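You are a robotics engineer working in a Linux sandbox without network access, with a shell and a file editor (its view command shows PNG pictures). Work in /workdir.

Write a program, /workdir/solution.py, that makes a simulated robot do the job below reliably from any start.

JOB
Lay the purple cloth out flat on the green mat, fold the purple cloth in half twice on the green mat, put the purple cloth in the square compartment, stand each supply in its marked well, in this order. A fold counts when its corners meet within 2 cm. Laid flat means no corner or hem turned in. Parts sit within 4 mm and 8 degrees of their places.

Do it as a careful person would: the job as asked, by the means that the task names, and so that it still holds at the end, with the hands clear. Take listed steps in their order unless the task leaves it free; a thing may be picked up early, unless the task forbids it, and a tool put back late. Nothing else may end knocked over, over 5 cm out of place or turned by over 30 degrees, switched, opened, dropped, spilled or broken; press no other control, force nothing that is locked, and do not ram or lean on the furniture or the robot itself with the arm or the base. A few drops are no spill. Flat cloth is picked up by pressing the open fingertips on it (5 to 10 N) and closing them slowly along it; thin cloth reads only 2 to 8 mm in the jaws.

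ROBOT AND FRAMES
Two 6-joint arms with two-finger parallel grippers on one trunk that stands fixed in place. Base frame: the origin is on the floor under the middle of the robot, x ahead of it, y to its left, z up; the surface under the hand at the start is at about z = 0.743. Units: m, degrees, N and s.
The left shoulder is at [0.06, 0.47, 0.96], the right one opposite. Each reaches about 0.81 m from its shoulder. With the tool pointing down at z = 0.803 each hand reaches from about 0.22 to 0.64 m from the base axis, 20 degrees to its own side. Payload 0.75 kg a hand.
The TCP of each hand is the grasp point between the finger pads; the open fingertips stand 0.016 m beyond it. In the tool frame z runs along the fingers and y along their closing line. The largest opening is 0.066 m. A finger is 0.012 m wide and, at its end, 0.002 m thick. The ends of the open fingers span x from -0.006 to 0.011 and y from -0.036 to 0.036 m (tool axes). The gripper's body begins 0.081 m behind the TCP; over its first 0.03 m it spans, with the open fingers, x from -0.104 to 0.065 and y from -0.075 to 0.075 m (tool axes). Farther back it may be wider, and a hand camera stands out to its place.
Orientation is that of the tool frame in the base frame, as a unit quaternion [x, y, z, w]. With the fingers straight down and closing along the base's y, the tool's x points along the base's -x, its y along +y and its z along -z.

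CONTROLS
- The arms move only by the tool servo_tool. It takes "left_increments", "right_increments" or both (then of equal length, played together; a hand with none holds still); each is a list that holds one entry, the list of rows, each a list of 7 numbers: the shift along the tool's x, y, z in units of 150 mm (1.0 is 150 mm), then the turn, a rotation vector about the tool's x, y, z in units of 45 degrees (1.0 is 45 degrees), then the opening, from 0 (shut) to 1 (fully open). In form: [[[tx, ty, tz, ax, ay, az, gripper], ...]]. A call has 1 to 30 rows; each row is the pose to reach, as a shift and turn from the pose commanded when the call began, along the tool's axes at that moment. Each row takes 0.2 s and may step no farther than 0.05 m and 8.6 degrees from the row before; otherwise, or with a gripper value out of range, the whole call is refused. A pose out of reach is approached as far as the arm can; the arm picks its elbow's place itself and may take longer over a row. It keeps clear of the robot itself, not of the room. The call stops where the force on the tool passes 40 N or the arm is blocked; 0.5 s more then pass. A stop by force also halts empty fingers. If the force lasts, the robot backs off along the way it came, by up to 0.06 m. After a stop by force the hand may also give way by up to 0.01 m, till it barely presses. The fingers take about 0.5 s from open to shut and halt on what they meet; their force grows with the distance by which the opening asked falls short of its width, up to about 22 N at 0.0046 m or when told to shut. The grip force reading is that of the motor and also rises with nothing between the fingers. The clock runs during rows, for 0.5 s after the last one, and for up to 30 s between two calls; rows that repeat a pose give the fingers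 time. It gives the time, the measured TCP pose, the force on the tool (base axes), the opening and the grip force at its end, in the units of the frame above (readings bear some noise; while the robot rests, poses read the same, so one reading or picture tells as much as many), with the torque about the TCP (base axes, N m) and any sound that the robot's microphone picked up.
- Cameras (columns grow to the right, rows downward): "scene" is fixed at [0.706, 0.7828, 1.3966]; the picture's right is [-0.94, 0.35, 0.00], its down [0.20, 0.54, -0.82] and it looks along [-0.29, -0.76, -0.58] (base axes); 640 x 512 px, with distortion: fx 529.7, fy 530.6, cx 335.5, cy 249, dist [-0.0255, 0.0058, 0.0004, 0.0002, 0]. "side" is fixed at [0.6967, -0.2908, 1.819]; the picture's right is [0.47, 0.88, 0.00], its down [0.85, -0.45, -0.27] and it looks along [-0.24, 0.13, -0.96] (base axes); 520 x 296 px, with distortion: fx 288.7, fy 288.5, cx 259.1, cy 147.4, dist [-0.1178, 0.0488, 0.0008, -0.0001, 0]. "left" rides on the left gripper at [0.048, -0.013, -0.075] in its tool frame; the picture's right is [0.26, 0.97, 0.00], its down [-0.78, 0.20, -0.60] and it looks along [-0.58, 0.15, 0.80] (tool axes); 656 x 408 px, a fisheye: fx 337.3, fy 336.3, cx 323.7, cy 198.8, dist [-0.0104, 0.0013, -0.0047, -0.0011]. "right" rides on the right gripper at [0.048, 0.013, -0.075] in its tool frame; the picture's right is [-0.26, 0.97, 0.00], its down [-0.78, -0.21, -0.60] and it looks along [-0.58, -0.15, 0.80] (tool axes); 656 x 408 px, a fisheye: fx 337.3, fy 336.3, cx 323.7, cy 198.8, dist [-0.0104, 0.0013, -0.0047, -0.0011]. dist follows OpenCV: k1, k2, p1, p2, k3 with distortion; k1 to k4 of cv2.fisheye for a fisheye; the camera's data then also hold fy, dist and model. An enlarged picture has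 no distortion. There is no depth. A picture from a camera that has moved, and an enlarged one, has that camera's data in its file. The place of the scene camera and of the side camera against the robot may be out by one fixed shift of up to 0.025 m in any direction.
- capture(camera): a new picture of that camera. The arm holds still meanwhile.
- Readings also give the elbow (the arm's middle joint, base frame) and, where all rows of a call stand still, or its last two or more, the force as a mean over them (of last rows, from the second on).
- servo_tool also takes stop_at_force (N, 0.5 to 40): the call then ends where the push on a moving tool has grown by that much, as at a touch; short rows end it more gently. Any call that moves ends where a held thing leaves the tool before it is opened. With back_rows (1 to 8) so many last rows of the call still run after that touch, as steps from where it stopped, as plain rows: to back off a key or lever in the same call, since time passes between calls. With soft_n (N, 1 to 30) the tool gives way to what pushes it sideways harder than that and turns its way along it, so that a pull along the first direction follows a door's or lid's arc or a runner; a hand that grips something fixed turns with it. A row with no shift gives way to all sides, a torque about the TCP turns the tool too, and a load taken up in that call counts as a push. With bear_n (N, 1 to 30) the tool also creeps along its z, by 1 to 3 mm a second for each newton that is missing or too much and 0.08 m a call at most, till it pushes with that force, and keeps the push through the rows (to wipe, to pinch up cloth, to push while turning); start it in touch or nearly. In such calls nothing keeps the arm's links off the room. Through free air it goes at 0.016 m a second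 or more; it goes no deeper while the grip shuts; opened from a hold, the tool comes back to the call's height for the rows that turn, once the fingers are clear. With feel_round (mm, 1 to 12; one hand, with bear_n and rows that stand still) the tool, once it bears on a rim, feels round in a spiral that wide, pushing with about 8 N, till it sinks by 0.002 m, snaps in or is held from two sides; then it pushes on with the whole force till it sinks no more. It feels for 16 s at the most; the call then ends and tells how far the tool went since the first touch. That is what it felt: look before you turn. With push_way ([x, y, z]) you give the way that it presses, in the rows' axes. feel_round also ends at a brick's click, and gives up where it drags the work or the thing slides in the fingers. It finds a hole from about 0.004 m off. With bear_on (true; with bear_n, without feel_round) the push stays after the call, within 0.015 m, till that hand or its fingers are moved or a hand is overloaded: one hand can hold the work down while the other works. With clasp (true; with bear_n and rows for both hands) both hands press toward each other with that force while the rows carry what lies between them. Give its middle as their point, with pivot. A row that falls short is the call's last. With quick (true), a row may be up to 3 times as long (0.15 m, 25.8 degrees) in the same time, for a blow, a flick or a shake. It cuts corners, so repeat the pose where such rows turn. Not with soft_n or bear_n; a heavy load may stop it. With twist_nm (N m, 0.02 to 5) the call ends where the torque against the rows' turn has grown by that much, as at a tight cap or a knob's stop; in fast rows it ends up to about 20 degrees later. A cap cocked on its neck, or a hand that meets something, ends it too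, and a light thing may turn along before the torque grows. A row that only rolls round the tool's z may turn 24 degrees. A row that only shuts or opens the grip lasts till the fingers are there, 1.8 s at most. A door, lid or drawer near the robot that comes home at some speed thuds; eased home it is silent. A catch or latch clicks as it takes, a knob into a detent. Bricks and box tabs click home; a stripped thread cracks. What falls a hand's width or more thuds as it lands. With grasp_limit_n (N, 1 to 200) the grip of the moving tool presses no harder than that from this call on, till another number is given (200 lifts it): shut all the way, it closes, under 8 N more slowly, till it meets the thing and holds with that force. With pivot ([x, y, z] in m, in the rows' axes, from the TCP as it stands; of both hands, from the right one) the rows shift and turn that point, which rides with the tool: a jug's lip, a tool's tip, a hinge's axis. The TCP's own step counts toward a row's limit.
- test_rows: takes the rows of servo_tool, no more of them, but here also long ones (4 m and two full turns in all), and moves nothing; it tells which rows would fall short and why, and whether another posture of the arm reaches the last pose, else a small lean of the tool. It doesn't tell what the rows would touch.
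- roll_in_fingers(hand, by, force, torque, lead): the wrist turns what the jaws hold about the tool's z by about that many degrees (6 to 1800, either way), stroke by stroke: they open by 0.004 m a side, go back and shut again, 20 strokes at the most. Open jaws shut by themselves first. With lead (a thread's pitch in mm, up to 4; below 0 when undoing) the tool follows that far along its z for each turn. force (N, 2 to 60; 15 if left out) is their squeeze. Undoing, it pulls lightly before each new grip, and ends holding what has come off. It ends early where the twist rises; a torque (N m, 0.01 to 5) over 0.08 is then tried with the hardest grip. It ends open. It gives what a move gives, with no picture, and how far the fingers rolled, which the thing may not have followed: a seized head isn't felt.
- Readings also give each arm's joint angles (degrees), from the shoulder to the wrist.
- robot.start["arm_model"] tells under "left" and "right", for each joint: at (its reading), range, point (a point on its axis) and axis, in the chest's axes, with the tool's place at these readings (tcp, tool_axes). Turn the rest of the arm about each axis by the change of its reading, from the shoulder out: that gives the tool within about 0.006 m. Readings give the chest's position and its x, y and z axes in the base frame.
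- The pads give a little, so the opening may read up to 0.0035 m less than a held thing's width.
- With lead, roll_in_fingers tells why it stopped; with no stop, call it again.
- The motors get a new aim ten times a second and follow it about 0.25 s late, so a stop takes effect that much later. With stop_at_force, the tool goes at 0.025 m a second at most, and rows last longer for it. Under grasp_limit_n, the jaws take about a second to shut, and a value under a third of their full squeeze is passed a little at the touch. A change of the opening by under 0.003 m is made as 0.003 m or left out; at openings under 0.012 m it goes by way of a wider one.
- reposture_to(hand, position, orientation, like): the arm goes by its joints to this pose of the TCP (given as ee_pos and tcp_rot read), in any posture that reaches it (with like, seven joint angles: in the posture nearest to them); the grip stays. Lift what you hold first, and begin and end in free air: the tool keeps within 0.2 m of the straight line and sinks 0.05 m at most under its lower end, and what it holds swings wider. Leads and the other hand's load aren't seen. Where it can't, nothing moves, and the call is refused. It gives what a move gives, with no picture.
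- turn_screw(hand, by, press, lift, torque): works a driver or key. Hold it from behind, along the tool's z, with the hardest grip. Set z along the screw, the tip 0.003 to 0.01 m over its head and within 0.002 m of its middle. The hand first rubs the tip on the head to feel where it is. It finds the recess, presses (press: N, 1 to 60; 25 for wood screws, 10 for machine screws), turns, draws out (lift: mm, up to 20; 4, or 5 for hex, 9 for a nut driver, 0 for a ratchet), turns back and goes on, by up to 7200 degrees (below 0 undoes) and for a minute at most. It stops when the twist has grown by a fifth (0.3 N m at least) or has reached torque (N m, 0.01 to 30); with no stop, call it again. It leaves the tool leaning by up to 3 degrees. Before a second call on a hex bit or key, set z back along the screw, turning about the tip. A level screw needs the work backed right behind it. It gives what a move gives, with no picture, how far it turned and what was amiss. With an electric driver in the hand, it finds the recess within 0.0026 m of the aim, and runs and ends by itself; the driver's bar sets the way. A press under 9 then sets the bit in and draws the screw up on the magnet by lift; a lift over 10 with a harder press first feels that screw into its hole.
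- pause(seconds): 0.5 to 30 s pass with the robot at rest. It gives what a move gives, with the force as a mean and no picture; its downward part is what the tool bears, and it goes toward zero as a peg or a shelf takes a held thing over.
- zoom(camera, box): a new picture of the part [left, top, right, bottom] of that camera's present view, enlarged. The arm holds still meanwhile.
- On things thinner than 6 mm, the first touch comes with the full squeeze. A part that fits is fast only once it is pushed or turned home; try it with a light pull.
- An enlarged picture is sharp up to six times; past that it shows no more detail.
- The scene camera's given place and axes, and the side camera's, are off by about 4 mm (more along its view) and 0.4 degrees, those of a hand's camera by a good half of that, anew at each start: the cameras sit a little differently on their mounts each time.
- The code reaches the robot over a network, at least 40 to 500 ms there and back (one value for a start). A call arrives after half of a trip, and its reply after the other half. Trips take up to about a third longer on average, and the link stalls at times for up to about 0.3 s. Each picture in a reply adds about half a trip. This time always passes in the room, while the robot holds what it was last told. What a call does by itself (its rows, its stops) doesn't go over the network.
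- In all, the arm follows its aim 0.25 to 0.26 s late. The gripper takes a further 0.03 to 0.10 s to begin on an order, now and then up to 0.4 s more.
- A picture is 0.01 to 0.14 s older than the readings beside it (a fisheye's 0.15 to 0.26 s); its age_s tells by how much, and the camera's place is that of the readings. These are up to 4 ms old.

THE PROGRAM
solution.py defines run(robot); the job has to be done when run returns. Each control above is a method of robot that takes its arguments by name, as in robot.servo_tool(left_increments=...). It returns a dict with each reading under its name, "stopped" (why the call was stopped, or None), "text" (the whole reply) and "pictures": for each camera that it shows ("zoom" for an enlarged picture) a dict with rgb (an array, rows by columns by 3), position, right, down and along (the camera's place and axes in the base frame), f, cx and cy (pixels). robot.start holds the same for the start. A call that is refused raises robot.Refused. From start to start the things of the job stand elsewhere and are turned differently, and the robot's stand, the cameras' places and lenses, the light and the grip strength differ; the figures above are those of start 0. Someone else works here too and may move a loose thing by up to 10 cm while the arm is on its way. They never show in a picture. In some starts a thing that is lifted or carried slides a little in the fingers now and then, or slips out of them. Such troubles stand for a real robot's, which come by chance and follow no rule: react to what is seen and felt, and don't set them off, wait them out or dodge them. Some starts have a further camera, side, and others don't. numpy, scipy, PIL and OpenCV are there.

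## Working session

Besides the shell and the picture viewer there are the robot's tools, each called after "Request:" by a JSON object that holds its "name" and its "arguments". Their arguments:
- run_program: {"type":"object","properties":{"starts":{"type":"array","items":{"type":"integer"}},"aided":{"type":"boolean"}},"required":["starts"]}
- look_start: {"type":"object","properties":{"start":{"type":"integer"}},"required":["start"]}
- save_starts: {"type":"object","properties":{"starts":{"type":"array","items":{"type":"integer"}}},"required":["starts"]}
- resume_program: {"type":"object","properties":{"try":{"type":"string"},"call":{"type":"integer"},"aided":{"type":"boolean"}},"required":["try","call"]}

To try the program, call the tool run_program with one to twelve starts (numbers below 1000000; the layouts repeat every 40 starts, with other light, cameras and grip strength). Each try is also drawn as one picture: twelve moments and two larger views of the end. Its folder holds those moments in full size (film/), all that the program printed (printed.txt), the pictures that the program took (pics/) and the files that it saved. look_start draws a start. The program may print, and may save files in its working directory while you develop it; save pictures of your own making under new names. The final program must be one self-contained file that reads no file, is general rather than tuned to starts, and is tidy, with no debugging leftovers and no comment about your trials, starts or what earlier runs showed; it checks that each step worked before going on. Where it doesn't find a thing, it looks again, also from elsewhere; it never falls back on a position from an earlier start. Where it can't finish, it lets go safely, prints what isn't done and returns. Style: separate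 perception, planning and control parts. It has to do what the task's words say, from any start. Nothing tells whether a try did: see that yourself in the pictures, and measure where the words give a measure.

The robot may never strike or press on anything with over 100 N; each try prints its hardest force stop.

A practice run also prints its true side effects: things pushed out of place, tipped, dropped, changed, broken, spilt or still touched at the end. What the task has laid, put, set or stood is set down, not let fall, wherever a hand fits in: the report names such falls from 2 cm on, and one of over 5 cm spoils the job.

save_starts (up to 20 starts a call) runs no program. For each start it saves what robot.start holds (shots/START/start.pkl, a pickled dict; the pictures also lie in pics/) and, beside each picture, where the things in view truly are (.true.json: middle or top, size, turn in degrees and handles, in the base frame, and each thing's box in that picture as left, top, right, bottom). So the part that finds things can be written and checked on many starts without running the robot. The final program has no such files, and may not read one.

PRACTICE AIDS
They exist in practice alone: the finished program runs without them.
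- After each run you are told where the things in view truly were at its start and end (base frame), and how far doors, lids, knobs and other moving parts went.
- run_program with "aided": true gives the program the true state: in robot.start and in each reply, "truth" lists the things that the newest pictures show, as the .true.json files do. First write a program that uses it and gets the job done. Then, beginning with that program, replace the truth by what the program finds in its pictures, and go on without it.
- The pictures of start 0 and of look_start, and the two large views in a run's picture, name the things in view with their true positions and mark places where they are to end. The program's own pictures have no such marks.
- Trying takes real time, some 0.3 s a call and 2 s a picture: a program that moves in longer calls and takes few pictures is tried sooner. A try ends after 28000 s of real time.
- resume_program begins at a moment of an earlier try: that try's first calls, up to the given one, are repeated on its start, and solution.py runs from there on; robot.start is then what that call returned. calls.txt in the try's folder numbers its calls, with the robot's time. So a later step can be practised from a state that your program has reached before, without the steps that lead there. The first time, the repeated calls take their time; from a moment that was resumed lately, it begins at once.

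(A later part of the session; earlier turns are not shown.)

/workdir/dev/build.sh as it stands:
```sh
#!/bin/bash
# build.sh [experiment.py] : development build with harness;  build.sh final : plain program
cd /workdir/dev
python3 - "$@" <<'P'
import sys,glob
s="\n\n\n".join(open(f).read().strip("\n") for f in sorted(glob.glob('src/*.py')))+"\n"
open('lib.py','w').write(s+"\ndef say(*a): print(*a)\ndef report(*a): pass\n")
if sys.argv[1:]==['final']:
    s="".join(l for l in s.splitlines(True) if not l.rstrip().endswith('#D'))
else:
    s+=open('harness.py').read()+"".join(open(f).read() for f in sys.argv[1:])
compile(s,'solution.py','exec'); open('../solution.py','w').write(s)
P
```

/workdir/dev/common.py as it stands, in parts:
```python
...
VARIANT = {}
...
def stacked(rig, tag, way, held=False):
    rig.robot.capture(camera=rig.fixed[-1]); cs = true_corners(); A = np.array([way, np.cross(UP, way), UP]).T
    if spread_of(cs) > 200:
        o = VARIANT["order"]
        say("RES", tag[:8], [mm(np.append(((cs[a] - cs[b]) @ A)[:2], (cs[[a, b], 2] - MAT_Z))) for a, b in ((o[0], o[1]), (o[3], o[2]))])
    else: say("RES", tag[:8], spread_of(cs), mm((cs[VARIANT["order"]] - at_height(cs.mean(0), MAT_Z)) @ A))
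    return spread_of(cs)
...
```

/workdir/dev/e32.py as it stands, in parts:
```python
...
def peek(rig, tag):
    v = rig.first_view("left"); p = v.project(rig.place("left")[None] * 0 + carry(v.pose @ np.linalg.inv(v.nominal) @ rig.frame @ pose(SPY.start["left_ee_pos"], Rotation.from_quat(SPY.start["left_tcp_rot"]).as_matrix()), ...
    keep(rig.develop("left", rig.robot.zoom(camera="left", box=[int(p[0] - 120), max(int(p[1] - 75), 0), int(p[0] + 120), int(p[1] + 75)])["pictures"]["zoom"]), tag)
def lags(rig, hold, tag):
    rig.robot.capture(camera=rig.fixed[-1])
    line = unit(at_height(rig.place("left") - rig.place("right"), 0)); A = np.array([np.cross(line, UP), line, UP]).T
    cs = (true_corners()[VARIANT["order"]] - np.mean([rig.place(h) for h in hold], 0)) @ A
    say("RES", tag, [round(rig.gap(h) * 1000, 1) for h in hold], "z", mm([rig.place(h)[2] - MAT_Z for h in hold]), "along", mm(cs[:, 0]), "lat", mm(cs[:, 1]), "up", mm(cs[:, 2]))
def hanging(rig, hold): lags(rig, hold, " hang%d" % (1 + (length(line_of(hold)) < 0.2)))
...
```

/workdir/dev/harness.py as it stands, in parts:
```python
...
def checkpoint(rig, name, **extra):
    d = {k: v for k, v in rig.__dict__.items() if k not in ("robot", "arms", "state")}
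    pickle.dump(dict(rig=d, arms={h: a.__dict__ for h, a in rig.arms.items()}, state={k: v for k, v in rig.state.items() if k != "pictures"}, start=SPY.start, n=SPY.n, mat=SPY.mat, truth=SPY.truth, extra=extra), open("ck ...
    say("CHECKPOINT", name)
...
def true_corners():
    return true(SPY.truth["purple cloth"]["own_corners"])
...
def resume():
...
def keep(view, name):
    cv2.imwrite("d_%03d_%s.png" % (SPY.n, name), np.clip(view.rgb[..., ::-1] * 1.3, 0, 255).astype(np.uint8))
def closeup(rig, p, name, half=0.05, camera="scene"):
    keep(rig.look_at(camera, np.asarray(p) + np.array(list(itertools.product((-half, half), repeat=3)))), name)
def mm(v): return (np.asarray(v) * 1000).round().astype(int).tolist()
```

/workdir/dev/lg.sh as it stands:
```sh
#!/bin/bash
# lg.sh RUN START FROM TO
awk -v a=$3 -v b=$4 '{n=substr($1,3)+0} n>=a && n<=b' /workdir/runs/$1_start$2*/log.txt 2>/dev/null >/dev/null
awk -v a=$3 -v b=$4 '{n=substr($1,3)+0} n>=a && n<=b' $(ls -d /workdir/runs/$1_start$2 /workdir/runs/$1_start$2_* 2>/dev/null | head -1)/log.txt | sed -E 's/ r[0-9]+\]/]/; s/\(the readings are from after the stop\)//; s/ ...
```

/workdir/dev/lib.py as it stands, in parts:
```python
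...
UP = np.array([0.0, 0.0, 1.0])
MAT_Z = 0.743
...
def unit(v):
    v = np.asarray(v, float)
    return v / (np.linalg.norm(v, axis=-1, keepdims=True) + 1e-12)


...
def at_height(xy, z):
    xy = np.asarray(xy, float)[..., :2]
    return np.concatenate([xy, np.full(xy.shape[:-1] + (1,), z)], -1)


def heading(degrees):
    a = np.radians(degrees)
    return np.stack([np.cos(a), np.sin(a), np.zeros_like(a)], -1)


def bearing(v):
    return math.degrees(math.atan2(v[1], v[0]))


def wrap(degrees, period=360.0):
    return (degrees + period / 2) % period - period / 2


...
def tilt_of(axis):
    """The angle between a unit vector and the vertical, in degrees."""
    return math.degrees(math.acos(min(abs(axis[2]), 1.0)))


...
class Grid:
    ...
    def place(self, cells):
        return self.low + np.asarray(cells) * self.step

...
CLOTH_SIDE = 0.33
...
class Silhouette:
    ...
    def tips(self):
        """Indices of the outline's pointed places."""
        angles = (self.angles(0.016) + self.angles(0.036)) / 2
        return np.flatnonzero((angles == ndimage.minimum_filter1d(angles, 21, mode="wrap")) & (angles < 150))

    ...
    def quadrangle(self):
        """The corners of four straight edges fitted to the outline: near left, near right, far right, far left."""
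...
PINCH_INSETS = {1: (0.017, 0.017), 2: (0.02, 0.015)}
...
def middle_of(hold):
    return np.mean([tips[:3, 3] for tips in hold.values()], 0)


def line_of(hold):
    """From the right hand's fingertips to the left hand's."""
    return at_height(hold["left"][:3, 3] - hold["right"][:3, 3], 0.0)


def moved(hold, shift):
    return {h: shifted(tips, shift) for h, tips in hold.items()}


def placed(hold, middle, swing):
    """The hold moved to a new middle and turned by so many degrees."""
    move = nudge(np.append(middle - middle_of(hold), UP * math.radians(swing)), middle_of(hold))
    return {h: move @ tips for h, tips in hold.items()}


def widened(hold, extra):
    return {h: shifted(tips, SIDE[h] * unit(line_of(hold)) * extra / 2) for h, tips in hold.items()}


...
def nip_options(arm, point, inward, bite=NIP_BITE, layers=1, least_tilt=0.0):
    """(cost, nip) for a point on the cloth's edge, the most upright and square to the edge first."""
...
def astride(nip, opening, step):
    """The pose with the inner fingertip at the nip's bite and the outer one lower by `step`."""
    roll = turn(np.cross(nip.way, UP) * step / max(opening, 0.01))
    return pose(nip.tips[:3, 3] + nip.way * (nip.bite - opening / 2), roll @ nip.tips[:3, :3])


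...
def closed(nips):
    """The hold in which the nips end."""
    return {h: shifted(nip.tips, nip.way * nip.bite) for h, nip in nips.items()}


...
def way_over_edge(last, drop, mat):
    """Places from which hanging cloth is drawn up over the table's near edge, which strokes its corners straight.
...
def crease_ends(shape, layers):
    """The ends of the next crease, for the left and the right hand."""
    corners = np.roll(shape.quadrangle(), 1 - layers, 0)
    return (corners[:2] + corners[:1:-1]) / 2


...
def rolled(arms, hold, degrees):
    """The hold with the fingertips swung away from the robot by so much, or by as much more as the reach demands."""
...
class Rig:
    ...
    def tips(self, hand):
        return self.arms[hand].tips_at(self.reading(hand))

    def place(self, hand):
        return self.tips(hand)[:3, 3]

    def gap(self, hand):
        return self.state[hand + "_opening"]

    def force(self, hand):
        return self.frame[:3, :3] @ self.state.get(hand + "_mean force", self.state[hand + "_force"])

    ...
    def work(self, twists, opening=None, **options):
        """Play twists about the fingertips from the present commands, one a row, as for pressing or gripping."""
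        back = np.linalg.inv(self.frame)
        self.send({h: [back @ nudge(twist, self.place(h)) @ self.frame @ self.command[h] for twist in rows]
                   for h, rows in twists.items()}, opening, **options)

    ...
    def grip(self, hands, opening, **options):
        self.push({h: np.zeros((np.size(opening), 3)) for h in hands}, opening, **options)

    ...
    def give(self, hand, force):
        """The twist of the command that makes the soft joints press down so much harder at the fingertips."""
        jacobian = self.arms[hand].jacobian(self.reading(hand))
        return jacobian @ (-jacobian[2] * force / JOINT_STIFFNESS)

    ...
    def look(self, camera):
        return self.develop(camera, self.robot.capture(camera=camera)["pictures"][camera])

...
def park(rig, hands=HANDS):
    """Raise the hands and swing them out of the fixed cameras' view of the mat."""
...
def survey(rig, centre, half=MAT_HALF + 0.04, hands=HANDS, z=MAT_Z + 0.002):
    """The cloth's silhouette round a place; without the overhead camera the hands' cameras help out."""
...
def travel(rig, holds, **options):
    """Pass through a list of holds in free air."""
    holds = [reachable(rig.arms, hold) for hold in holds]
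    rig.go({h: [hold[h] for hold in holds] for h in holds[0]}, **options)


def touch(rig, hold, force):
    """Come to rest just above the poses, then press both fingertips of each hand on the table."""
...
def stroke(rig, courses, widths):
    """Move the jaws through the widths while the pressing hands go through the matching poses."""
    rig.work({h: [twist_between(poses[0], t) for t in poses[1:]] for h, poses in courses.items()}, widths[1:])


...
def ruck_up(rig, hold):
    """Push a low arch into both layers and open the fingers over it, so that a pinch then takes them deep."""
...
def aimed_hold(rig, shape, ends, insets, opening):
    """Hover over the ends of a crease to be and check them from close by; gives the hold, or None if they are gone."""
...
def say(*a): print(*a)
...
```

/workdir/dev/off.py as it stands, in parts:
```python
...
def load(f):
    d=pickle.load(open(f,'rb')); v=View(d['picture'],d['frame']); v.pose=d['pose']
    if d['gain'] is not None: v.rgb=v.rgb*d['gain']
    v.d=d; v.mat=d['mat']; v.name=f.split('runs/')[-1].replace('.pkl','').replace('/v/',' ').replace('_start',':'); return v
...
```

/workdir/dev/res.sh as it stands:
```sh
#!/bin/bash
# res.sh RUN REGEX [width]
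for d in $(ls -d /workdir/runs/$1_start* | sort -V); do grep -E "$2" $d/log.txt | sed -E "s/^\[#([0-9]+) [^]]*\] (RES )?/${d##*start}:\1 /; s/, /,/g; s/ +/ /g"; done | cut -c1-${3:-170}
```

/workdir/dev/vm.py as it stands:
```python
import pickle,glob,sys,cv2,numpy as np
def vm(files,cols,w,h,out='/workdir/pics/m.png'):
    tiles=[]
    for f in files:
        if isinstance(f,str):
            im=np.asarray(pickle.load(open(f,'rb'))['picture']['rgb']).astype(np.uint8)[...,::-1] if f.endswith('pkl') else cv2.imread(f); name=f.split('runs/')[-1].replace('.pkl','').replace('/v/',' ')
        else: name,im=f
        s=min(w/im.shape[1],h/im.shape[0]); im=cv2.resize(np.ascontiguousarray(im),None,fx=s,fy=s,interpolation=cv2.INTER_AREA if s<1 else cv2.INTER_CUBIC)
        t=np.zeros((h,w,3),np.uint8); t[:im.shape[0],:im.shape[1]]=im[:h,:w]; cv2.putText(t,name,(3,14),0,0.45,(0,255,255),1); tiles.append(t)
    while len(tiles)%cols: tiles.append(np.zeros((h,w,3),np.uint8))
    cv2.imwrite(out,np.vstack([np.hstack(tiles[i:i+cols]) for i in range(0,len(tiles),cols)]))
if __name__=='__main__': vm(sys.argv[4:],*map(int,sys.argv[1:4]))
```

View /workdir/pics/m.png

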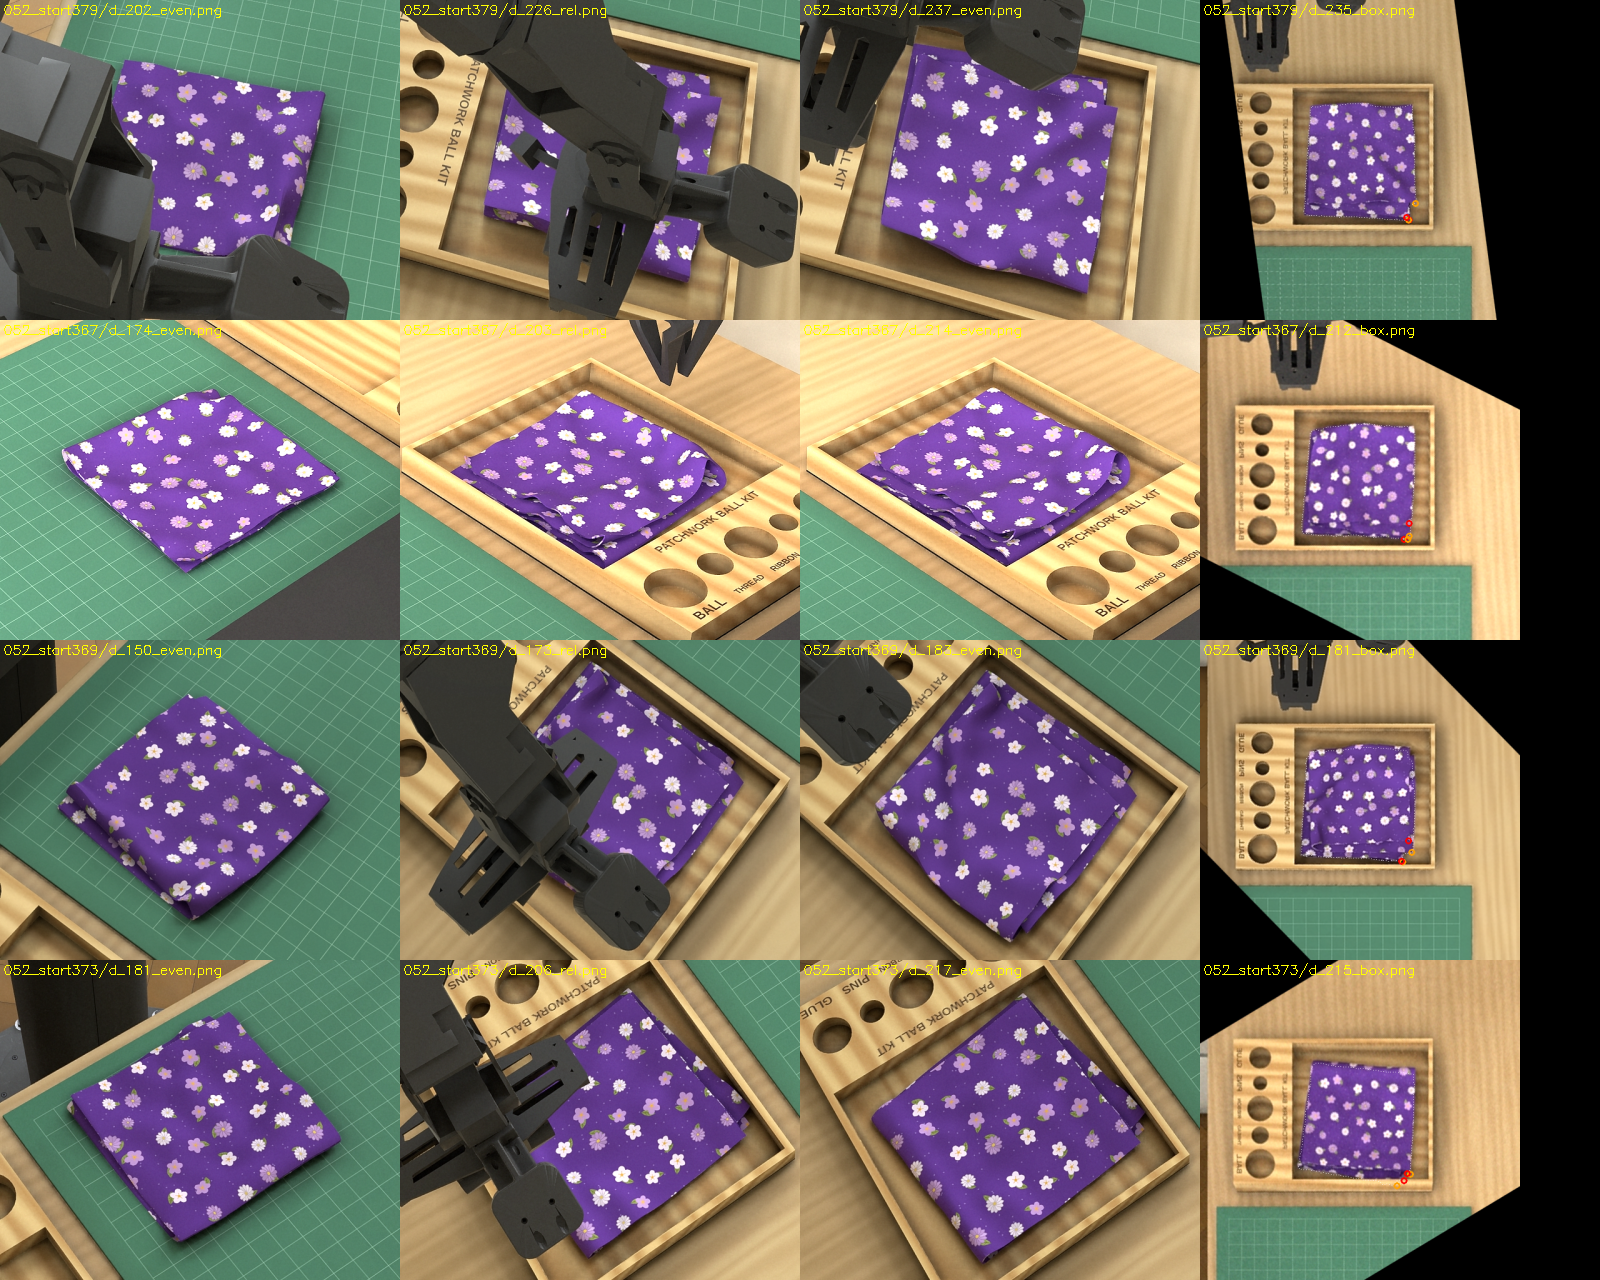

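```bash
cd /workdir/dev; for r in $(ls ../runs | cut -c1-3 | sort -u | awk '$1>=20 && $1<52'); do for d in $(ls -d ../runs/${r}_start*); do grep -q "dragged" $d/log.txt 2>/dev/null && { echo "== $(basename $d)"; grep -E "RES (slid [0-9]+ \[\[|folded|dragged|boxed)|nipped \[\('r', [0-9.]+, (2[5-9]|[34][0-9])," $d/log.txt | sed -E 's/^\[#([0-9]+) [^]]*\] (RES )?/\1 /; s/, /,/g' | cut -c1-90; }; done; done | tail -90
```

```text
231 dragged 199 [[19,114,11],[-22,-80,22],[-10,-55,17],[14,22,20]]
242 boxed [[11,28,25,33],[8,93,12,16]]
== 035_start164
208 dragged [[-1,82,6,20],[21,50,27,24]]
219 boxed [[-2,83,9,20],[22,51,26,24]]
== 035_start165
268 slid 103 [[69,20,6],[-34,20,3],[-14,-30,8],[-23,-10,1]]
280 dragged 77 [[44,-12,4],[-22,27,12],[-11,-14,13],[-12,-1,3]]
293 boxed 73 [[42,-11,4],[-21,26,8],[-10,-15,13],[-11,-2,3]]
== 035_start166
182 slid 38 [[22,2,11],[-14,-8,3],[-3,8,8],[-4,-2,1]]
191 nipped [('r',2.5,30,0)]
193 dragged 39 [[23,6,13],[-12,-11,6],[-4,6,11],[-6,-2,3]]
207 boxed 38 [[22,6,11],[-12,-11,5],[-3,7,8],[-6,-3,3]]
== 035_start167
215 nipped [('r',2.2,30,0)]
217 dragged [[-40,112,4,22],[-13,21,33,5]]
229 boxed [[-44,113,10,22],[-10,18,21,3]]
== 035_start169
211 dragged 135 [[9,-55,29],[-7,-68,7],[-15,56,21],[12,66,8]]
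224 boxed 133 [[9,-54,29],[-8,-66,7],[-16,56,16],[14,64,6]]
== 035_start177
256 slid 106 [[23,54,1],[-44,-26,1],[-14,-46,1],[34,20,8]]
265 dragged 132 [[42,56,7],[-41,-19,14],[-31,-53,20],[30,16,14]]
276 boxed 135 [[46,56,4],[-41,-19,15],[-32,-53,21],[27,15,13]]
== 036_start203
165 slid 26 [[9,5,15],[-9,-4,3],[-7,-10,1],[7,10,1]]
172 nipped [('r',2.9,30,0)]
174 dragged 23 [[11,2,17],[-7,-4,7],[-6,-9,4],[2,12,3]]
185 boxed 25 [[13,2,17],[-8,-5,7],[-6,-9,4],[1,12,3]]
== 036_start205
167 slid 19 [[-7,3,17],[-5,-9,10],[9,-1,8],[3,7,1]]
177 dragged 92 [[47,-2,7],[34,-14,3],[-38,14,1],[-45,3,4]]
187 boxed 91 [[47,-3,7],[34,-15,3],[-37,14,1],[-44,4,4]]
== 036_start212
196 slid 21 [[5,7,10],[-8,-6,7],[-6,-3,1],[10,4,1]]
206 dragged 64 [[39,20,27],[-16,-13,27],[-16,-6,23],[-6,-1,3]]
221 boxed 77 [[49,18,25],[-21,-13,23],[-19,-6,20],[-9,2,3]]
== 038_start245
212 slid 39 [[-8,10,12],[-13,-8,1],[-4,3,3],[26,-4,1]]
219 nipped [('r',7.7,46,0)]
233 slid 39 [[-1,11,13],[-16,-8,1],[-7,3,3],[23,-5,1]]
242 nipped [('r',3.2,30,0)]
244 dragged 29 [[10,11,16],[-6,-12,9],[0,2,10],[-4,-2,3]]
257 boxed 28 [[10,10,16],[-6,-12,9],[0,3,10],[-3,-1,3]]
== 038_start251
213 slid 26 [[8,8,11],[-8,-2,3],[-7,-11,1],[7,6,1]]
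221 nipped [('r',2.0,46,0)]
241 slid 37 [[17,10,12],[-10,-3,4],[-10,-13,1],[4,6,2]]
249 nipped [('r',2.7,30,0)]
251 dragged 43 [[27,8,17],[-9,-4,12],[-10,-12,10],[-7,7,9]]
264 boxed 44 [[26,10,16],[-9,-4,11],[-10,-13,8],[-6,6,7]]
== 038_start256
210 slid 29 [[-6,-1,5],[-4,4,1],[-6,-10,1],[17,6,1]]
218 nipped [('r',4.6,46,0)]
236 slid 29 [[-4,1,5],[-5,4,1],[-7,-10,1],[18,5,1]]
244 nipped [('r',2.6,46,0)]
246 dragged 60 [[27,0,14],[24,5,10],[-32,-8,16],[-20,1,16]]
257 boxed 68 [[33,1,10],[21,5,9],[-34,-8,17],[-21,1,16]]
== 038_start257
159 slid 12 [[5,1,4],[-6,-3,3],[0,1,3],[3,1,1]]
169 nipped [('r',5.3,46,0)]
196 slid 19 [[12,0,5],[-7,-2,3],[-3,1,3],[-1,1,1]]
205 nipped [('r',3.6,30,0)]
207 dragged 21 [[15,0,8],[-4,-3,7],[-5,0,5],[-5,2,3]]
220 boxed 21 [[15,1,9],[-5,-3,7],[-5,0,5],[-5,2,3]]
== 039_start281
170 slid 31 [[11,11,13],[-7,0,1],[-6,-12,1],[3,3,1]]
177 nipped [('r',7.3,31,0)]
179 dragged 34 [[17,12,16],[-5,1,6],[-5,-11,5],[-6,-1,3]]
== 039_start282
50 nipped [('r',1.9,27,0)]
166 slid 22 [[8,6,10],[-7,0,4],[-6,-8,1],[5,2,1]]
177 nipped [('r',3.0,31,0)]
179 dragged 28 [[18,4,14],[-6,0,7],[-6,-8,5],[-6,3,3]]
== 039_start294
54 nipped [('r',2.4,27,0)]
186 slid 21 [[10,-1,18],[-5,-7,5],[-5,1,4],[0,6,4]]
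193 nipped [('r',3.2,31,0)]
== 039_start296
51 nipped [('r',2.1,27,2)]
159 slid 30 [[4,5,24],[-1,2,17],[-13,-8,3],[11,-1,9]]
166 nipped [('r',3.0,31,0)]
168 dragged 27 [[10,10,19],[3,3,18],[-9,-8,11],[-4,-5,10]]
180 boxed 39 [[18,15,15],[2,0,23],[-13,-8,11],[-8,-5,10]]
== 045_start338
158 folded 48 [[-11,-19,15],[-4,28,2],[-4,4,1],[20,-13,1]]
189 slid 48 [[-10,-19,16],[-5,27,2],[-5,3,1],[20,-11,1]]
196 nipped [('r',8.0,31,0)]
198 dragged 46 [[7,-17,22],[-6,24,7],[-10,6,10],[10,-14,3]]
```

```bash
cd /workdir/dev; ./lg.sh 052 379 213 226 200; cat > /tmp/x.py <<'E'
import pickle,numpy as np
for s,a,b in ((379,215,224),(367,190,201),(364,217,225)):
  for n,name,kw,r in pickle.load(open(f'/workdir/runs/052_start{s}/log.pkl','rb')):
    if a<=n<=b and 'right_ee_pos' in r and name=='servo_tool': print(s,n,len(kw.get('right_increments',[[]])[0]),np.round(r['right_ee_pos'],4),r['right_force'],r['right_opening'],r['right_grip_force'])
E
python3 - < /tmp/x.py
```

```text
[#213 335s] RES slid 13 [[-2, 2, 8], [-2, -1, 3], [-3, -3, 2], [8, 3, 1]]
[#215 338s]   edge right -1
[#217 341s]   step [(10.5, -0.1)]
[#217 341s]   force {'r': [0.7, 0.5, 1.2]} [array([-0.5, -0.3, 10.5])] level [4.3]
[#219 344s]  ['stopped in row 1 (right hand): the held thing left the tool']
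[#221 346s] RES nipped [('r', 7.7, 31, 0)]
[#223 350s] RES dragged 24 [[13, 9, 14], [-3, -2, 8], [-5, -3, 6], [-5, -3, 3]]
379 216 3 [ 0.4549 -0.2112  0.7734] [1.6, -0.3, -0.8] 0.0391 0.1
379 217 2 [ 0.4553 -0.2114  0.762 ] [-0.5, -0.3, 10.5] 0.0391 0.3
379 218 6 [ 0.4577 -0.2058  0.7624] [1.5, -3.5, 16.7] 0.0167 6.4
379 219 4 [ 0.4579 -0.2051  0.7624] [0.3, -2.0, 4.4] 0.0158 0.7
379 220 3 [ 0.4599 -0.2057  0.765 ] [5.7, 1.9, 3.8] 0.0087 32.0
379 221 3 [ 0.457  -0.1905  0.8012] [-2.8, -1.5, -1.5] 0.0077 28.0
379 222 19 [ 0.4577 -0.4561  0.7742] [4.0, 0.7, -1.4] 0.0074 27.8
379 224 1 [ 0.4565 -0.4566  0.7734] [0.8, 0.3, -1.7] 0.0081 0.0
367 190 3 [ 0.4484 -0.2135  0.7708] [-4.1, -1.7, 0.5] 0.0386 0.1
367 191 2 [ 0.4476 -0.214   0.7589] [-5.7, -4.5, 18.5] 0.0386 0.4
367 192 1 [ 0.4476 -0.2139  0.7588] [-5.1, -4.0, 17.8] 0.0389 0.5
367 193 1 [ 0.4477 -0.2138  0.7588] [-3.6, -2.5, 19.0] 0.0389 0.9
367 194 1 [ 0.4477 -0.2137  0.7588] [-8.2, -4.2, 15.0] 0.0389 1.2
367 195 6 [ 0.4519 -0.2038  0.7578] [-1.5, -1.3, 6.5] 0.0155 3.2
367 196 1 [ 0.4533 -0.2027  0.7578] [3.9, 2.5, 0.9] 0.0149 1.4
367 197 4 [ 0.4534 -0.2044  0.7582] [1.6, 0.5, 2.0] 0.0083 30.2
367 198 3 [ 0.4533 -0.1966  0.7976] [-2.6, -1.5, -1.7] 0.0076 28.8
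367 199 19 [ 0.4552 -0.4552  0.7716] [0.7, 0.8, -1.8] 0.0076 28.6
367 201 1 [ 0.4551 -0.4554  0.7718] [1.9, 0.5, -1.7] 0.0083 0.4
364 217 3 [ 0.4946 -0.2121  0.7693] [0.1, 0.0, -0.7] 0.0393 0.0
364 218 2 [ 0.4951 -0.2116  0.7593] [1.0, 0.6, 14.4] 0.0395 0.6
364 219 6 [ 0.4974 -0.203   0.7587] [-3.1, -2.2, 3.5] 0.0145 2.0
364 220 1 [ 0.499  -0.2017  0.7588] [1.7, 0.3, 2.6] 0.0143 2.0
364 221 4 [ 0.4993 -0.202   0.759 ] [2.6, 1.4, 4.8] 0.0086 27.4
364 222 3 [ 0.4972 -0.1906  0.8028] [-3.7, -2.6, -2.2] 0.008 25.9
364 223 19 [ 0.5084 -0.4553  0.7754] [-0.1, 0.7, -0.8] 0.008 25.9
364 225 1 [ 0.5084 -0.4559  0.7754] [3.0, 0.4, 0.5] 0.0105 10.0
```

```bash
cd /workdir/dev; python3 vm.py 4 400 250 $(for s in 379 367 369 373 366 364 360 361 365 370 374; do ls ../runs/052_start$s/d_*_s.png | head -1; done); for s in 360 361 364 365 366 367 369 370 373 374 379; do a=$(grep "RES  before" ../runs/052_start$s/log.txt | head -1 | sed -E 's/\[#([0-9]+).*/\1/'); ./lg.sh 052 $s $((a-4)) $((a+20)) 220 | grep -E "force \{|tilts|stopped" | sed -E "s/array//g; s/ +/ /g; s/, /,/g; s/^\[#([0-9]+) [^]]*\]/$s:\1/; s/stopped in//; s/the held thing left the tool/L/"; done; ./res.sh 052 "hauled|RES [0-9]+ after" 42 | tr '\n' ' ' | sed 's/open [0-9.]* [a-z(,]*//g; s/after //g; s/area //g'
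```

```text
360:209 RES tilts [28,2] [441,-91,743]
360:218 force {'l': [2.2,-3.1,5.6],'r': [0.3,2.0,1.9]} [([-5. ,9.9,14.8]),([-9.8,-8. ,11.6])] level [-0.1,0.1]
360:227 force {'l': [-0.2,-2.2,5.6],'r': [0.9,1.8,2.2]} [([-4.7,9.6,9.6]),([-1.9,-2.7,7.7])] level [-0.0,-0.0]
360:228 [' row 11 (left hand): L']
361:116 RES tilts [24,4] [412,-67,743]
361:124 force {'l': [0.4,-2.9,4.7],'r': [1.4,0.2,2.5]} [([-2.5,8.8,10.1]),([-3.5,-2.7,11.9])] level [-0.0,0.1]
361:132 force {'l': [0.4,-1.2,5.1],'r': [0.2,0.7,2.5]} [([-2.6,8.7,6.8]),([-7.8,-7. ,7.9])] level [-0.2,-0.0]
364:164 RES tilts [24,4] [406,-49,743]
364:175 force {'l': [0.6,-2.5,6.1],'r': [1.3,0.4,1.4]} [([-3.2,8.2,15.9]),([-6.8,-5.7,10.1])] level [0.1,-0.0]
364:187 force {'l': [1.0,-3.4,5.9],'r': [0.8,0.4,1.5]} [([-0.7,-0.9,12.1]),([-2.6,-2.1,10.3])] level [0.2,0.1]
365:116 RES tilts [22,6] [391,-70,743]
365:125 force {'l': [-0.8,-1.2,4.4],'r': [1.9,0.5,2.4]} [([-2.6,8.3,11.3]),([-5.3,-6.9,11.5])] level [-0.1,-0.1]
365:132 force {'l': [-0.4,-1.2,4.5],'r': [1.7,1.7,2.5]} [([-2.9,8.6,8.8]),([-2.4,-3.4,8.3])] level [-0.1,0.2]
366:195 RES tilts [24,4] [391,-27,743]
366:204 force {'l': [0.2,-1.9,5.3],'r': [0.8,0.9,1.1]} [([-4. ,11.4,14.2]),([-3.9,-3.6,12.4])] level [-0.0,0.0]
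366:212 force {'l': [0.1,-2.1,5.5],'r': [1.0,0.6,1.5]} [([-3.7,10.3,7.9]),([-1.7,-0.9,7. ])] level [-0.2,-0.2]
367:141 RES tilts [26,4] [395,-57,743]
367:151 force {'l': [0.9,-1.3,5.4],'r': [2.1,1.8,1.5]} [([-2.3,7.1,14.8]),([-8. ,-7.3,11.8])] level [0.2,-0.1]
367:160 force {'l': [0.1,-2.2,5.6],'r': [0.6,-0.9,1.6]} [([-3.6,8.6,9.9]),([-4.4,-5.6,6.5])] level [0.1,0.0]
369:118 RES tilts [24,6] [404,-94,743]
369:126 force {'l': [1.7,-3.2,4.3],'r': [1.9,1.4,1.9]} [([-3. ,10.2,13.5]),([-9.1,-5.9,10. ])] level [-0.2,0.1]
369:133 force {'l': [-0.8,-4.2,4.5],'r': [1.5,0.9,2.1]} [([-4.4,11.7,6.4]),([-8.8,-6.5,7.2])] level [-0.1,-0.0]
369:134 [' row 11 (right hand): L']
370:213 RES tilts [24,4] [397,-66,743]
370:224 force {'l': [-0.8,-1.1,5.4],'r': [2.3,1.7,2.0]} [([ 0.4,-0.9,10.3]),([-3.3,-3.1,13.2])] level [-0.0,0.1]
370:231 force {'l': [0.7,-1.2,5.4],'r': [0.3,1.6,2.3]} [([-3. ,9.5,8.6]),([-8.1,-7.5,7.2])] level [0.1,0.1]
373:150 RES tilts [30,2] [447,-85,743]
373:159 force {'l': [0.8,-3.2,6.1],'r': [-0.5,0.7,1.8]} [([-4.4,9.8,11.2]),([-7.1,-7.1,15.4])] level [-0.1,0.1]
373:167 force {'l': [-0.3,-3.5,6.2],'r': [0.2,1.2,1.9]} [([-3.8,10.6,8. ]),([-5.7,-5.5,6.5])] level [-0.1,0.2]
374:176 RES tilts [24,4] [417,-84,743]
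374:184 force {'l': [0.1,-2.9,3.8],'r': [1.6,1.2,2.3]} [([-4. ,9.6,13.5]),([-9.3,-8.6,13.1])] level [-0.2,0.2]
374:192 force {'l': [-0.1,-1.1,4.5],'r': [1.9,1.4,2.3]} [([-1.7,8.4,7.2]),([-3.8,-3.4,8.3])] level [-0.0,0.0]
374:193 [' row 11 (left hand): L']
379:172 RES tilts [24,4] [406,-100,743]
379:181 force {'l': [1.1,-2.1,4.8],'r': [1.3,0.7,1.5]} [([-3.3,8.4,11.5]),([-6.3,-5.9,12.7])] level [-0.0,0.0]
379:188 force {'l': [0.3,-1.3,5.0],'r': [2.8,0.1,1.7]} [([-3.8,10. ,6.8]),([0.5,0.4,6.2])] level [-0.1,0.0]
360:42 0 trail: 0.31  360:56 1 trail: 0.36  360:74 2 skew: 0.62  360:92 3 hem: 0.95  360:127 4 hem+: 1.01  360:160 5 hem+: 1.02  360:253 hauled [0.0023] 360:264 0 trail: 0.31 361:43 0 trail: 0.39  361:65 1 hem: 0.99  361:190 hauled [0.0] 361:204 hauled [0.0022] 361:214 0 trail: 0.39 361:229 1 trail: 0.48 361:249 2 hem: 0.49  361:274 3 skew: 0.77  362:44 0 trail: 0.47  362:57 1 trail: 0.35  362:71 2 trail: 0.49  362:84 3 trail: 0.32  362:98 4 trail: 0.32  362:119 5 hem: 0.50  362:140 6 hem: 0.59  362:154 7 trail: 0.42  362:170 8 hem: 0.68  362:200 9 hem: 0.41  362:219 10 skew: 0.51  362:240 11 hem: 0.99  364:43 0 trail: 0.51  364:59 1 hem: 0.77  364:79 2 hem: 0.77  364:96 3 hem: 0.92  364:114 4 hem+: 0.99  364:130 5 hem+: 1.04  364:249 hauled [0.0021] 364:259 0 trail: 0.32 365:42 0 trail: 0.42  365:58 1 skew: 0.63  365:78 2 hem: 1.04  365:155 hauled [0.0026] 365:166 0 trail: 0.48 365:182 1 trail: 0.31 365:195 2 trail: 0.33 365:210 3 trail: 0.32 365:230 4 hem: 0.41  366:62 0 trail: 0.33  366:83 1 skew: 0.33  366:99 2 hem: 0.84  366:117 3 hem+: 1.02  366:144 4 hem+: 1.02  366:268 hauled [0.0026] 366:278 0 trail: 0.30  366:291 1 trail: 0.32 367:45 0 trail: 0.29  367:62 1 trail: 0.45  367:83 2 skew: 0.65  367:103 3 hem: 1.04  367:225 hauled [0.002] 367:235 0 trail: 0.40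 367:249 1 trail: 0.34 367:256 hauled [0.0026] 367:263 2 trail: 0.29 367:279 3 trail: 0.29 369:43 0 trail: 0.34  369:67 1 hem: 0.92  369:87 2 hem+: 1.04  369:190 hauled [0.0] 369:205 hauled [0.0023] 369:214 0 trail: 0.39 369:227 1 trail: 0.34 369:246 2 skew: 0.52  370:63 0 trail: 0.45  370:76 1 trail: 0.37  370:95 2 skew: 0.48  370:110 3 skew: 0.49  370:126 4 skew: 0.48  370:145 5 hem: 0.89  370:164 6 hem: 0.93  370:179 7 hem+: 1.02  370:251 hauled [0.0027] 370:261 0 trail: 0.43 370:276 1 trail: 0.46 373:45 0 trail: 0.36  373:64 1 skew: 0.92  373:99 2 hem+: 0.97  373:228 hauled [0.0023] 373:238 0 trail: 0.33 373:257 1 hem: 0.33  373:276 2 skew: 0.38  374:44 0 trail: 0.35  374:60 1 trail: 0.39  374:75 2 trail: 0.32  374:91 3 trail: 0.31  374:112 4 skew: 0.59  374:132 5 hem: 1.02  374:216 hauled [0.0025] 374:226 0 trail: 0.46 379:46 0 trail: 0.49  379:62 1 trail: 0.45  379:77 2 skew: 0.75  379:90 3 trail: 0.44  379:107 4 skew: 0.56  379:123 5 hem: 1.03  379:244 hauled [0.0022] 379:254 0 trail: 0.34 379:270 1 hem: 0.86  379:288 2 hem+: 1.01  
```

View /workdir/pics/m.png

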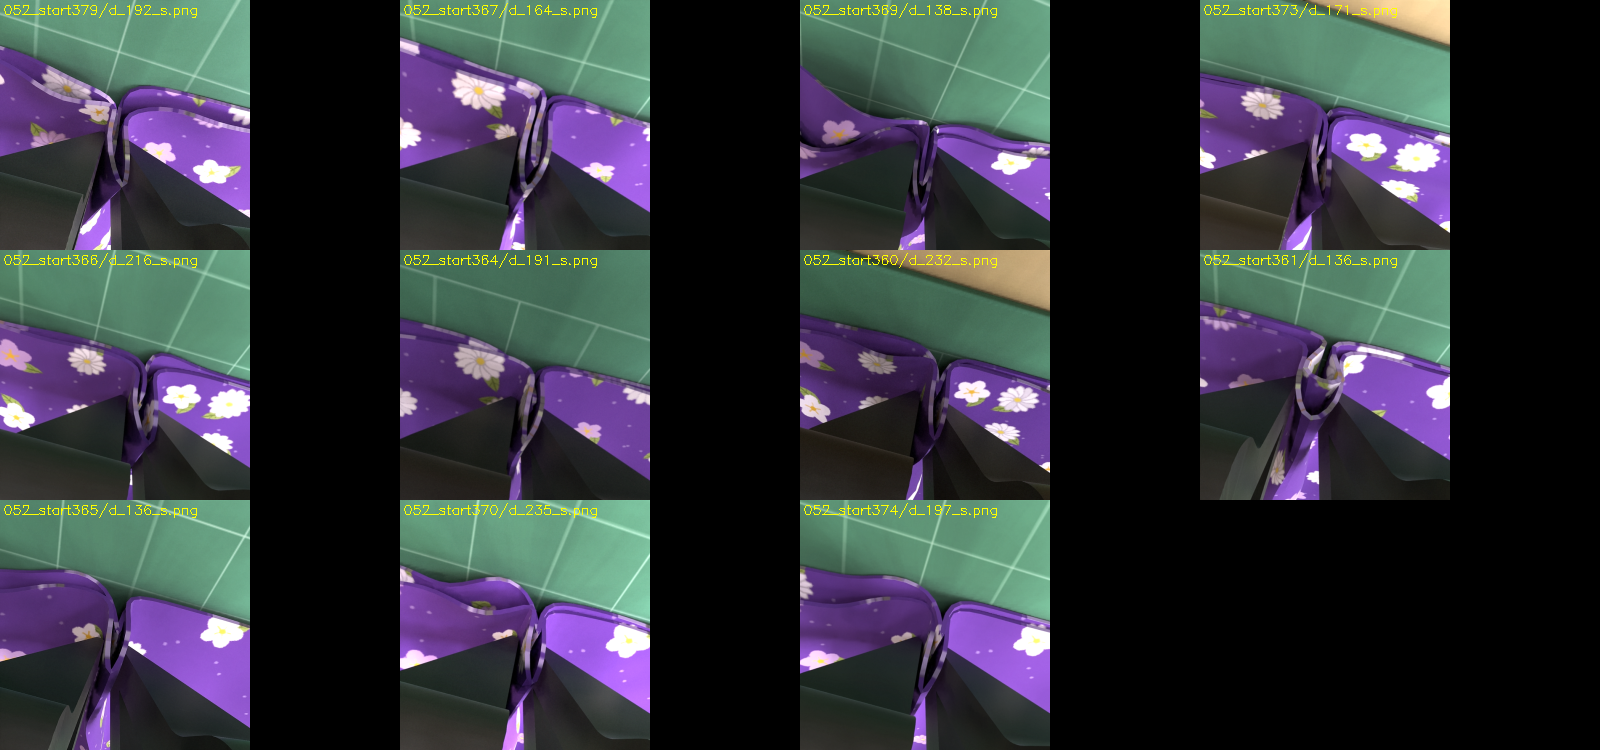

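```bash
cd /workdir/dev; cat > r5.py <<'E'
DEADLINE = 900
def forces(rig, hold, tag): say("RES F", tag, [(round(float(rig.force(h)[2]), 1), round(rig.gap(h) * 1000, 1), round(float(rig.tips(h)[2, 1]) * 57.3, 1), round((rig.place(h)[2] - MAT_Z) * 1000, 1)) for h in hold])
def strip_order():
    cs = true_corners(); right = np.argsort(cs[:, 1])[:2]; left = np.argsort(cs[:, 1])[2:]
    a = right[cs[right, 2].argmax()]; b = right[right != a][0]
    d = [k for k in left if (k - a) % 2][0]; c = left[left != d][0]
    VARIANT["order"] = [a, b, c, d]
def hang_to(rig, hold, flap, centre, mat, roll):
    way, drop, swing = heading(0.0), CLOTH_SIDE / 2 - flap + 0.006, wrap(90 - bearing(line_of(hold)))
    crease = centre + way * (CLOTH_SIDE / 4 - flap)
    travel(rig, [rolled(rig.arms, moved(hold, UP * height), 0.0) for height in (0.015, 0.03, 0.05, 0.18)], pace=0.03)
    hanging(rig, hold)
    turning = [rolled(rig.arms, placed(hold, middle_of(hold) + UP * 0.18, part), 0.0) for part in np.linspace(0, swing, 2 + int(abs(swing) / 20))[1:]]
    course = [rolled(rig.arms, placed(hold, place, swing), roll) for place in way_over_edge(crease, drop, mat)]
    travel(rig, turning + course[:2], pace=0.03)
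    travel(rig, course[2:], pace=0.02, rest=True)
    return course[-1]
def top(tag): say("RES top", tag, mm(SPY.truth["purple cloth"]["top_z"] - MAT_Z))
def firm_nip(rig, shape, force, bite, step):
    far, left = at_height(shape.quadrangle()[2:4], MAT_Z); way = np.cross(UP, unit(left - far))
    nip = nip_options(rig.arms["right"], (far + left) / 2, way, bite, layers=4)[0][1]; say("RES nip", round(bearing(nip.way) - bearing(way)), round(tilt_of(nip.tips[:3, 2])))
    widths = np.linspace(bite + 0.008, 0.012, 8); course = [astride(nip, w, step * min(1, w / 0.02)) for w in widths]; hold = {"right": course[0]}
    travel(rig, [moved(hold, UP * 0.09), moved(hold, UP * 0.035)], opening=widths[0], rest=True)
    touch(rig, hold, force); forces(rig, hold, "touch")
    stroke(rig, {"right": course}, widths); forces(rig, hold, "stroke"); stacked(rig, "stroke", -way); top("")
    rig.work({"right": [rig.give("right", max(force - rig.force("right")[2], 0) * 0.6)] * 3}, [0.012, 0.0]); forces(rig, hold, "shut"); stacked(rig, "shut", -way); keep(rig.look("right"), "shut")
    hold = closed({"right": nip})
    travel(rig, [moved(hold, UP * 0.035 - way * 0.005), moved(hold, UP * 0.035 - way * 0.03)], pace=0.014); forces(rig, hold, "lift"); stacked(rig, "lift", -way); closeup(rig, middle_of(hold), "lift", 0.07)
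    return moved(hold, -way * 0.035), way
E
cat > x.py <<'E'
def experiment(robot):
    global RUCK_FORCE
    RUCK_FORCE = 13.0
    rig, mat = resume(); shape = survey(rig, mat); strip_order()
    hold = aimed_hold(rig, shape, crease_ends(shape, 2), PINCH_INSETS[2], 0.065)
    ruck_up(rig, hold)
    touch(rig, hold, 14.0); forces(rig, hold, "touch"); peek(rig, "a")
    rig.grip(hold, np.linspace(0.054, 0.03, 7)); forces(rig, hold, "30"); peek(rig, "b")
    rig.grip(hold, np.linspace(0.026, 0.01, 5)); forces(rig, hold, "10"); peek(rig, "c")
    rig.grip(hold, 0.0); forces(rig, hold, "0"); peek(rig, "d"); lags(rig, hold, " shut")
    hold = hang_to(rig, widened(hold, 0.002), 0.028, np.array([0.37, mat[1] - 0.09, MAT_Z + 0.006]), mat, 0.0)
    stacked(rig, "laid", heading(0.0)); top("laid"); closeup(rig, middle_of(hold), "laid", 0.08)
    rig.grip(hold, np.linspace(0.008, 0.05, 8)); closeup(rig, middle_of(hold), "open", 0.08); top("open"); peek(rig, "open")
    park(rig); shape = survey(rig, mat); stacked(rig, "folded", heading(0.0)); top("parked"); closeup(rig, middle_of(hold), "parked", 0.08); checkpoint(rig, "F2")
    firm_nip(rig, shape, 18.0, 0.031, 0.003)
E
./build.sh common.py e32.py r5.py x.py; sed -n 112,118p ../runs/052_start365/calls.txt | cut -c1-100
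```

```text
112 206.7 s servo_tool
113 210.8 s servo_tool
114 211.1 s zoom
115 211.6 s zoom
116 212.4 s capture
117 217.3 s servo_tool
118 217.6 s capture
```

Request:
{"name": "resume_program", "arguments": {"try": "052_start365", "call": 116, "aided": true}}

```text
start 365: the program ran to its end; ended at 213 s after 0 calls; force stops 0; side effects: none; picture: runs/053_start365/film.png
truly, at the start (base frame, m): purple cloth middle [0.469, 0.286, 0.763], its own corners [[0.389, 0.356, 0.741], [0.44, 0.255, 0.741], [0.431, 0.181, 0.741], [0.537, 0.352, 0.741]], 20% lying open; green mat top [0.375, -0.04, 0.743], turned -90.0 degrees; square compartment top [0.402, -0.395, 0.745], turned -90.0 degrees; small foam ball middle [0.405, 0.425, 0.762], turned 96.0 degrees; small glue pot middle [0.32, 0.236, 0.761], turned -145.0 degrees; blue pin tube middle [0.337, 0.332, 0.764], turned 37.0 degrees; red ribbon roll middle [0.239, 0.245, 0.755], turned -146.0 degrees; gold thread bobbin middle [0.234, 0.366, 0.76], turned 34.0 degrees
truly, at the end (base frame, m): purple cloth middle [0.376, -0.06, 0.745], its own corners [[0.297, -0.23, 0.744], [0.297, -0.22, 0.748], [0.295, 0.109, 0.749], [0.298, 0.106, 0.744]], 51% lying open; green mat top [0.375, -0.04, 0.743], turned -90.0 degrees; square compartment top [0.402, -0.395, 0.745], turned -90.0 degrees; small foam ball middle [0.405, 0.425, 0.762], turned 96.0 degrees; small glue pot middle [0.32, 0.236, 0.761], turned -145.0 degrees; blue pin tube middle [0.337, 0.332, 0.764], turned 37.0 degrees; red ribbon roll middle [0.239, 0.245, 0.755], turned -146.0 degrees; gold thread bobbin middle [0.234, 0.366, 0.76], turned 34.0 degrees; wooden kit case middle [0.36, -0.395, 0.752], turned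 -90.0 degrees
Exception: no checkpoint for 212.4 in /workdir/runs/053_start365
```

```bash
cd /workdir/dev; ./res.sh 053 "RES|REPLY|Error|CHECK" 170; python3 vm.py 5 380 300 ../runs/053*/d_*.png
```

```text
[ WARN:0@0.008] global loadsave.cpp:275 findDecoder imread_('../runs/053*/d_*.png'): can't open/read file: check file path/integrity
Traceback (most recent call last):
  File "/workdir/dev/vm.py", line 12, in <module>
    if __name__=='__main__': vm(sys.argv[4:],*map(int,sys.argv[1:4]))
                             ~~^^^^^^^^^^^^^^^^^^^^^^^^^^^^^^^^^^^^^^
  File "/workdir/dev/vm.py", line 8, in vm
    s=min(w/im.shape[1],h/im.shape[0]); im=cv2.resize(np.ascontiguousarray(im),None,fx=s,fy=s,interpolation=cv2.INTER_AREA if s<1 else cv2.INTER_CUBIC)
            ^^^^^^^^
AttributeError: 'NoneType' object has no attribute 'shape'
```

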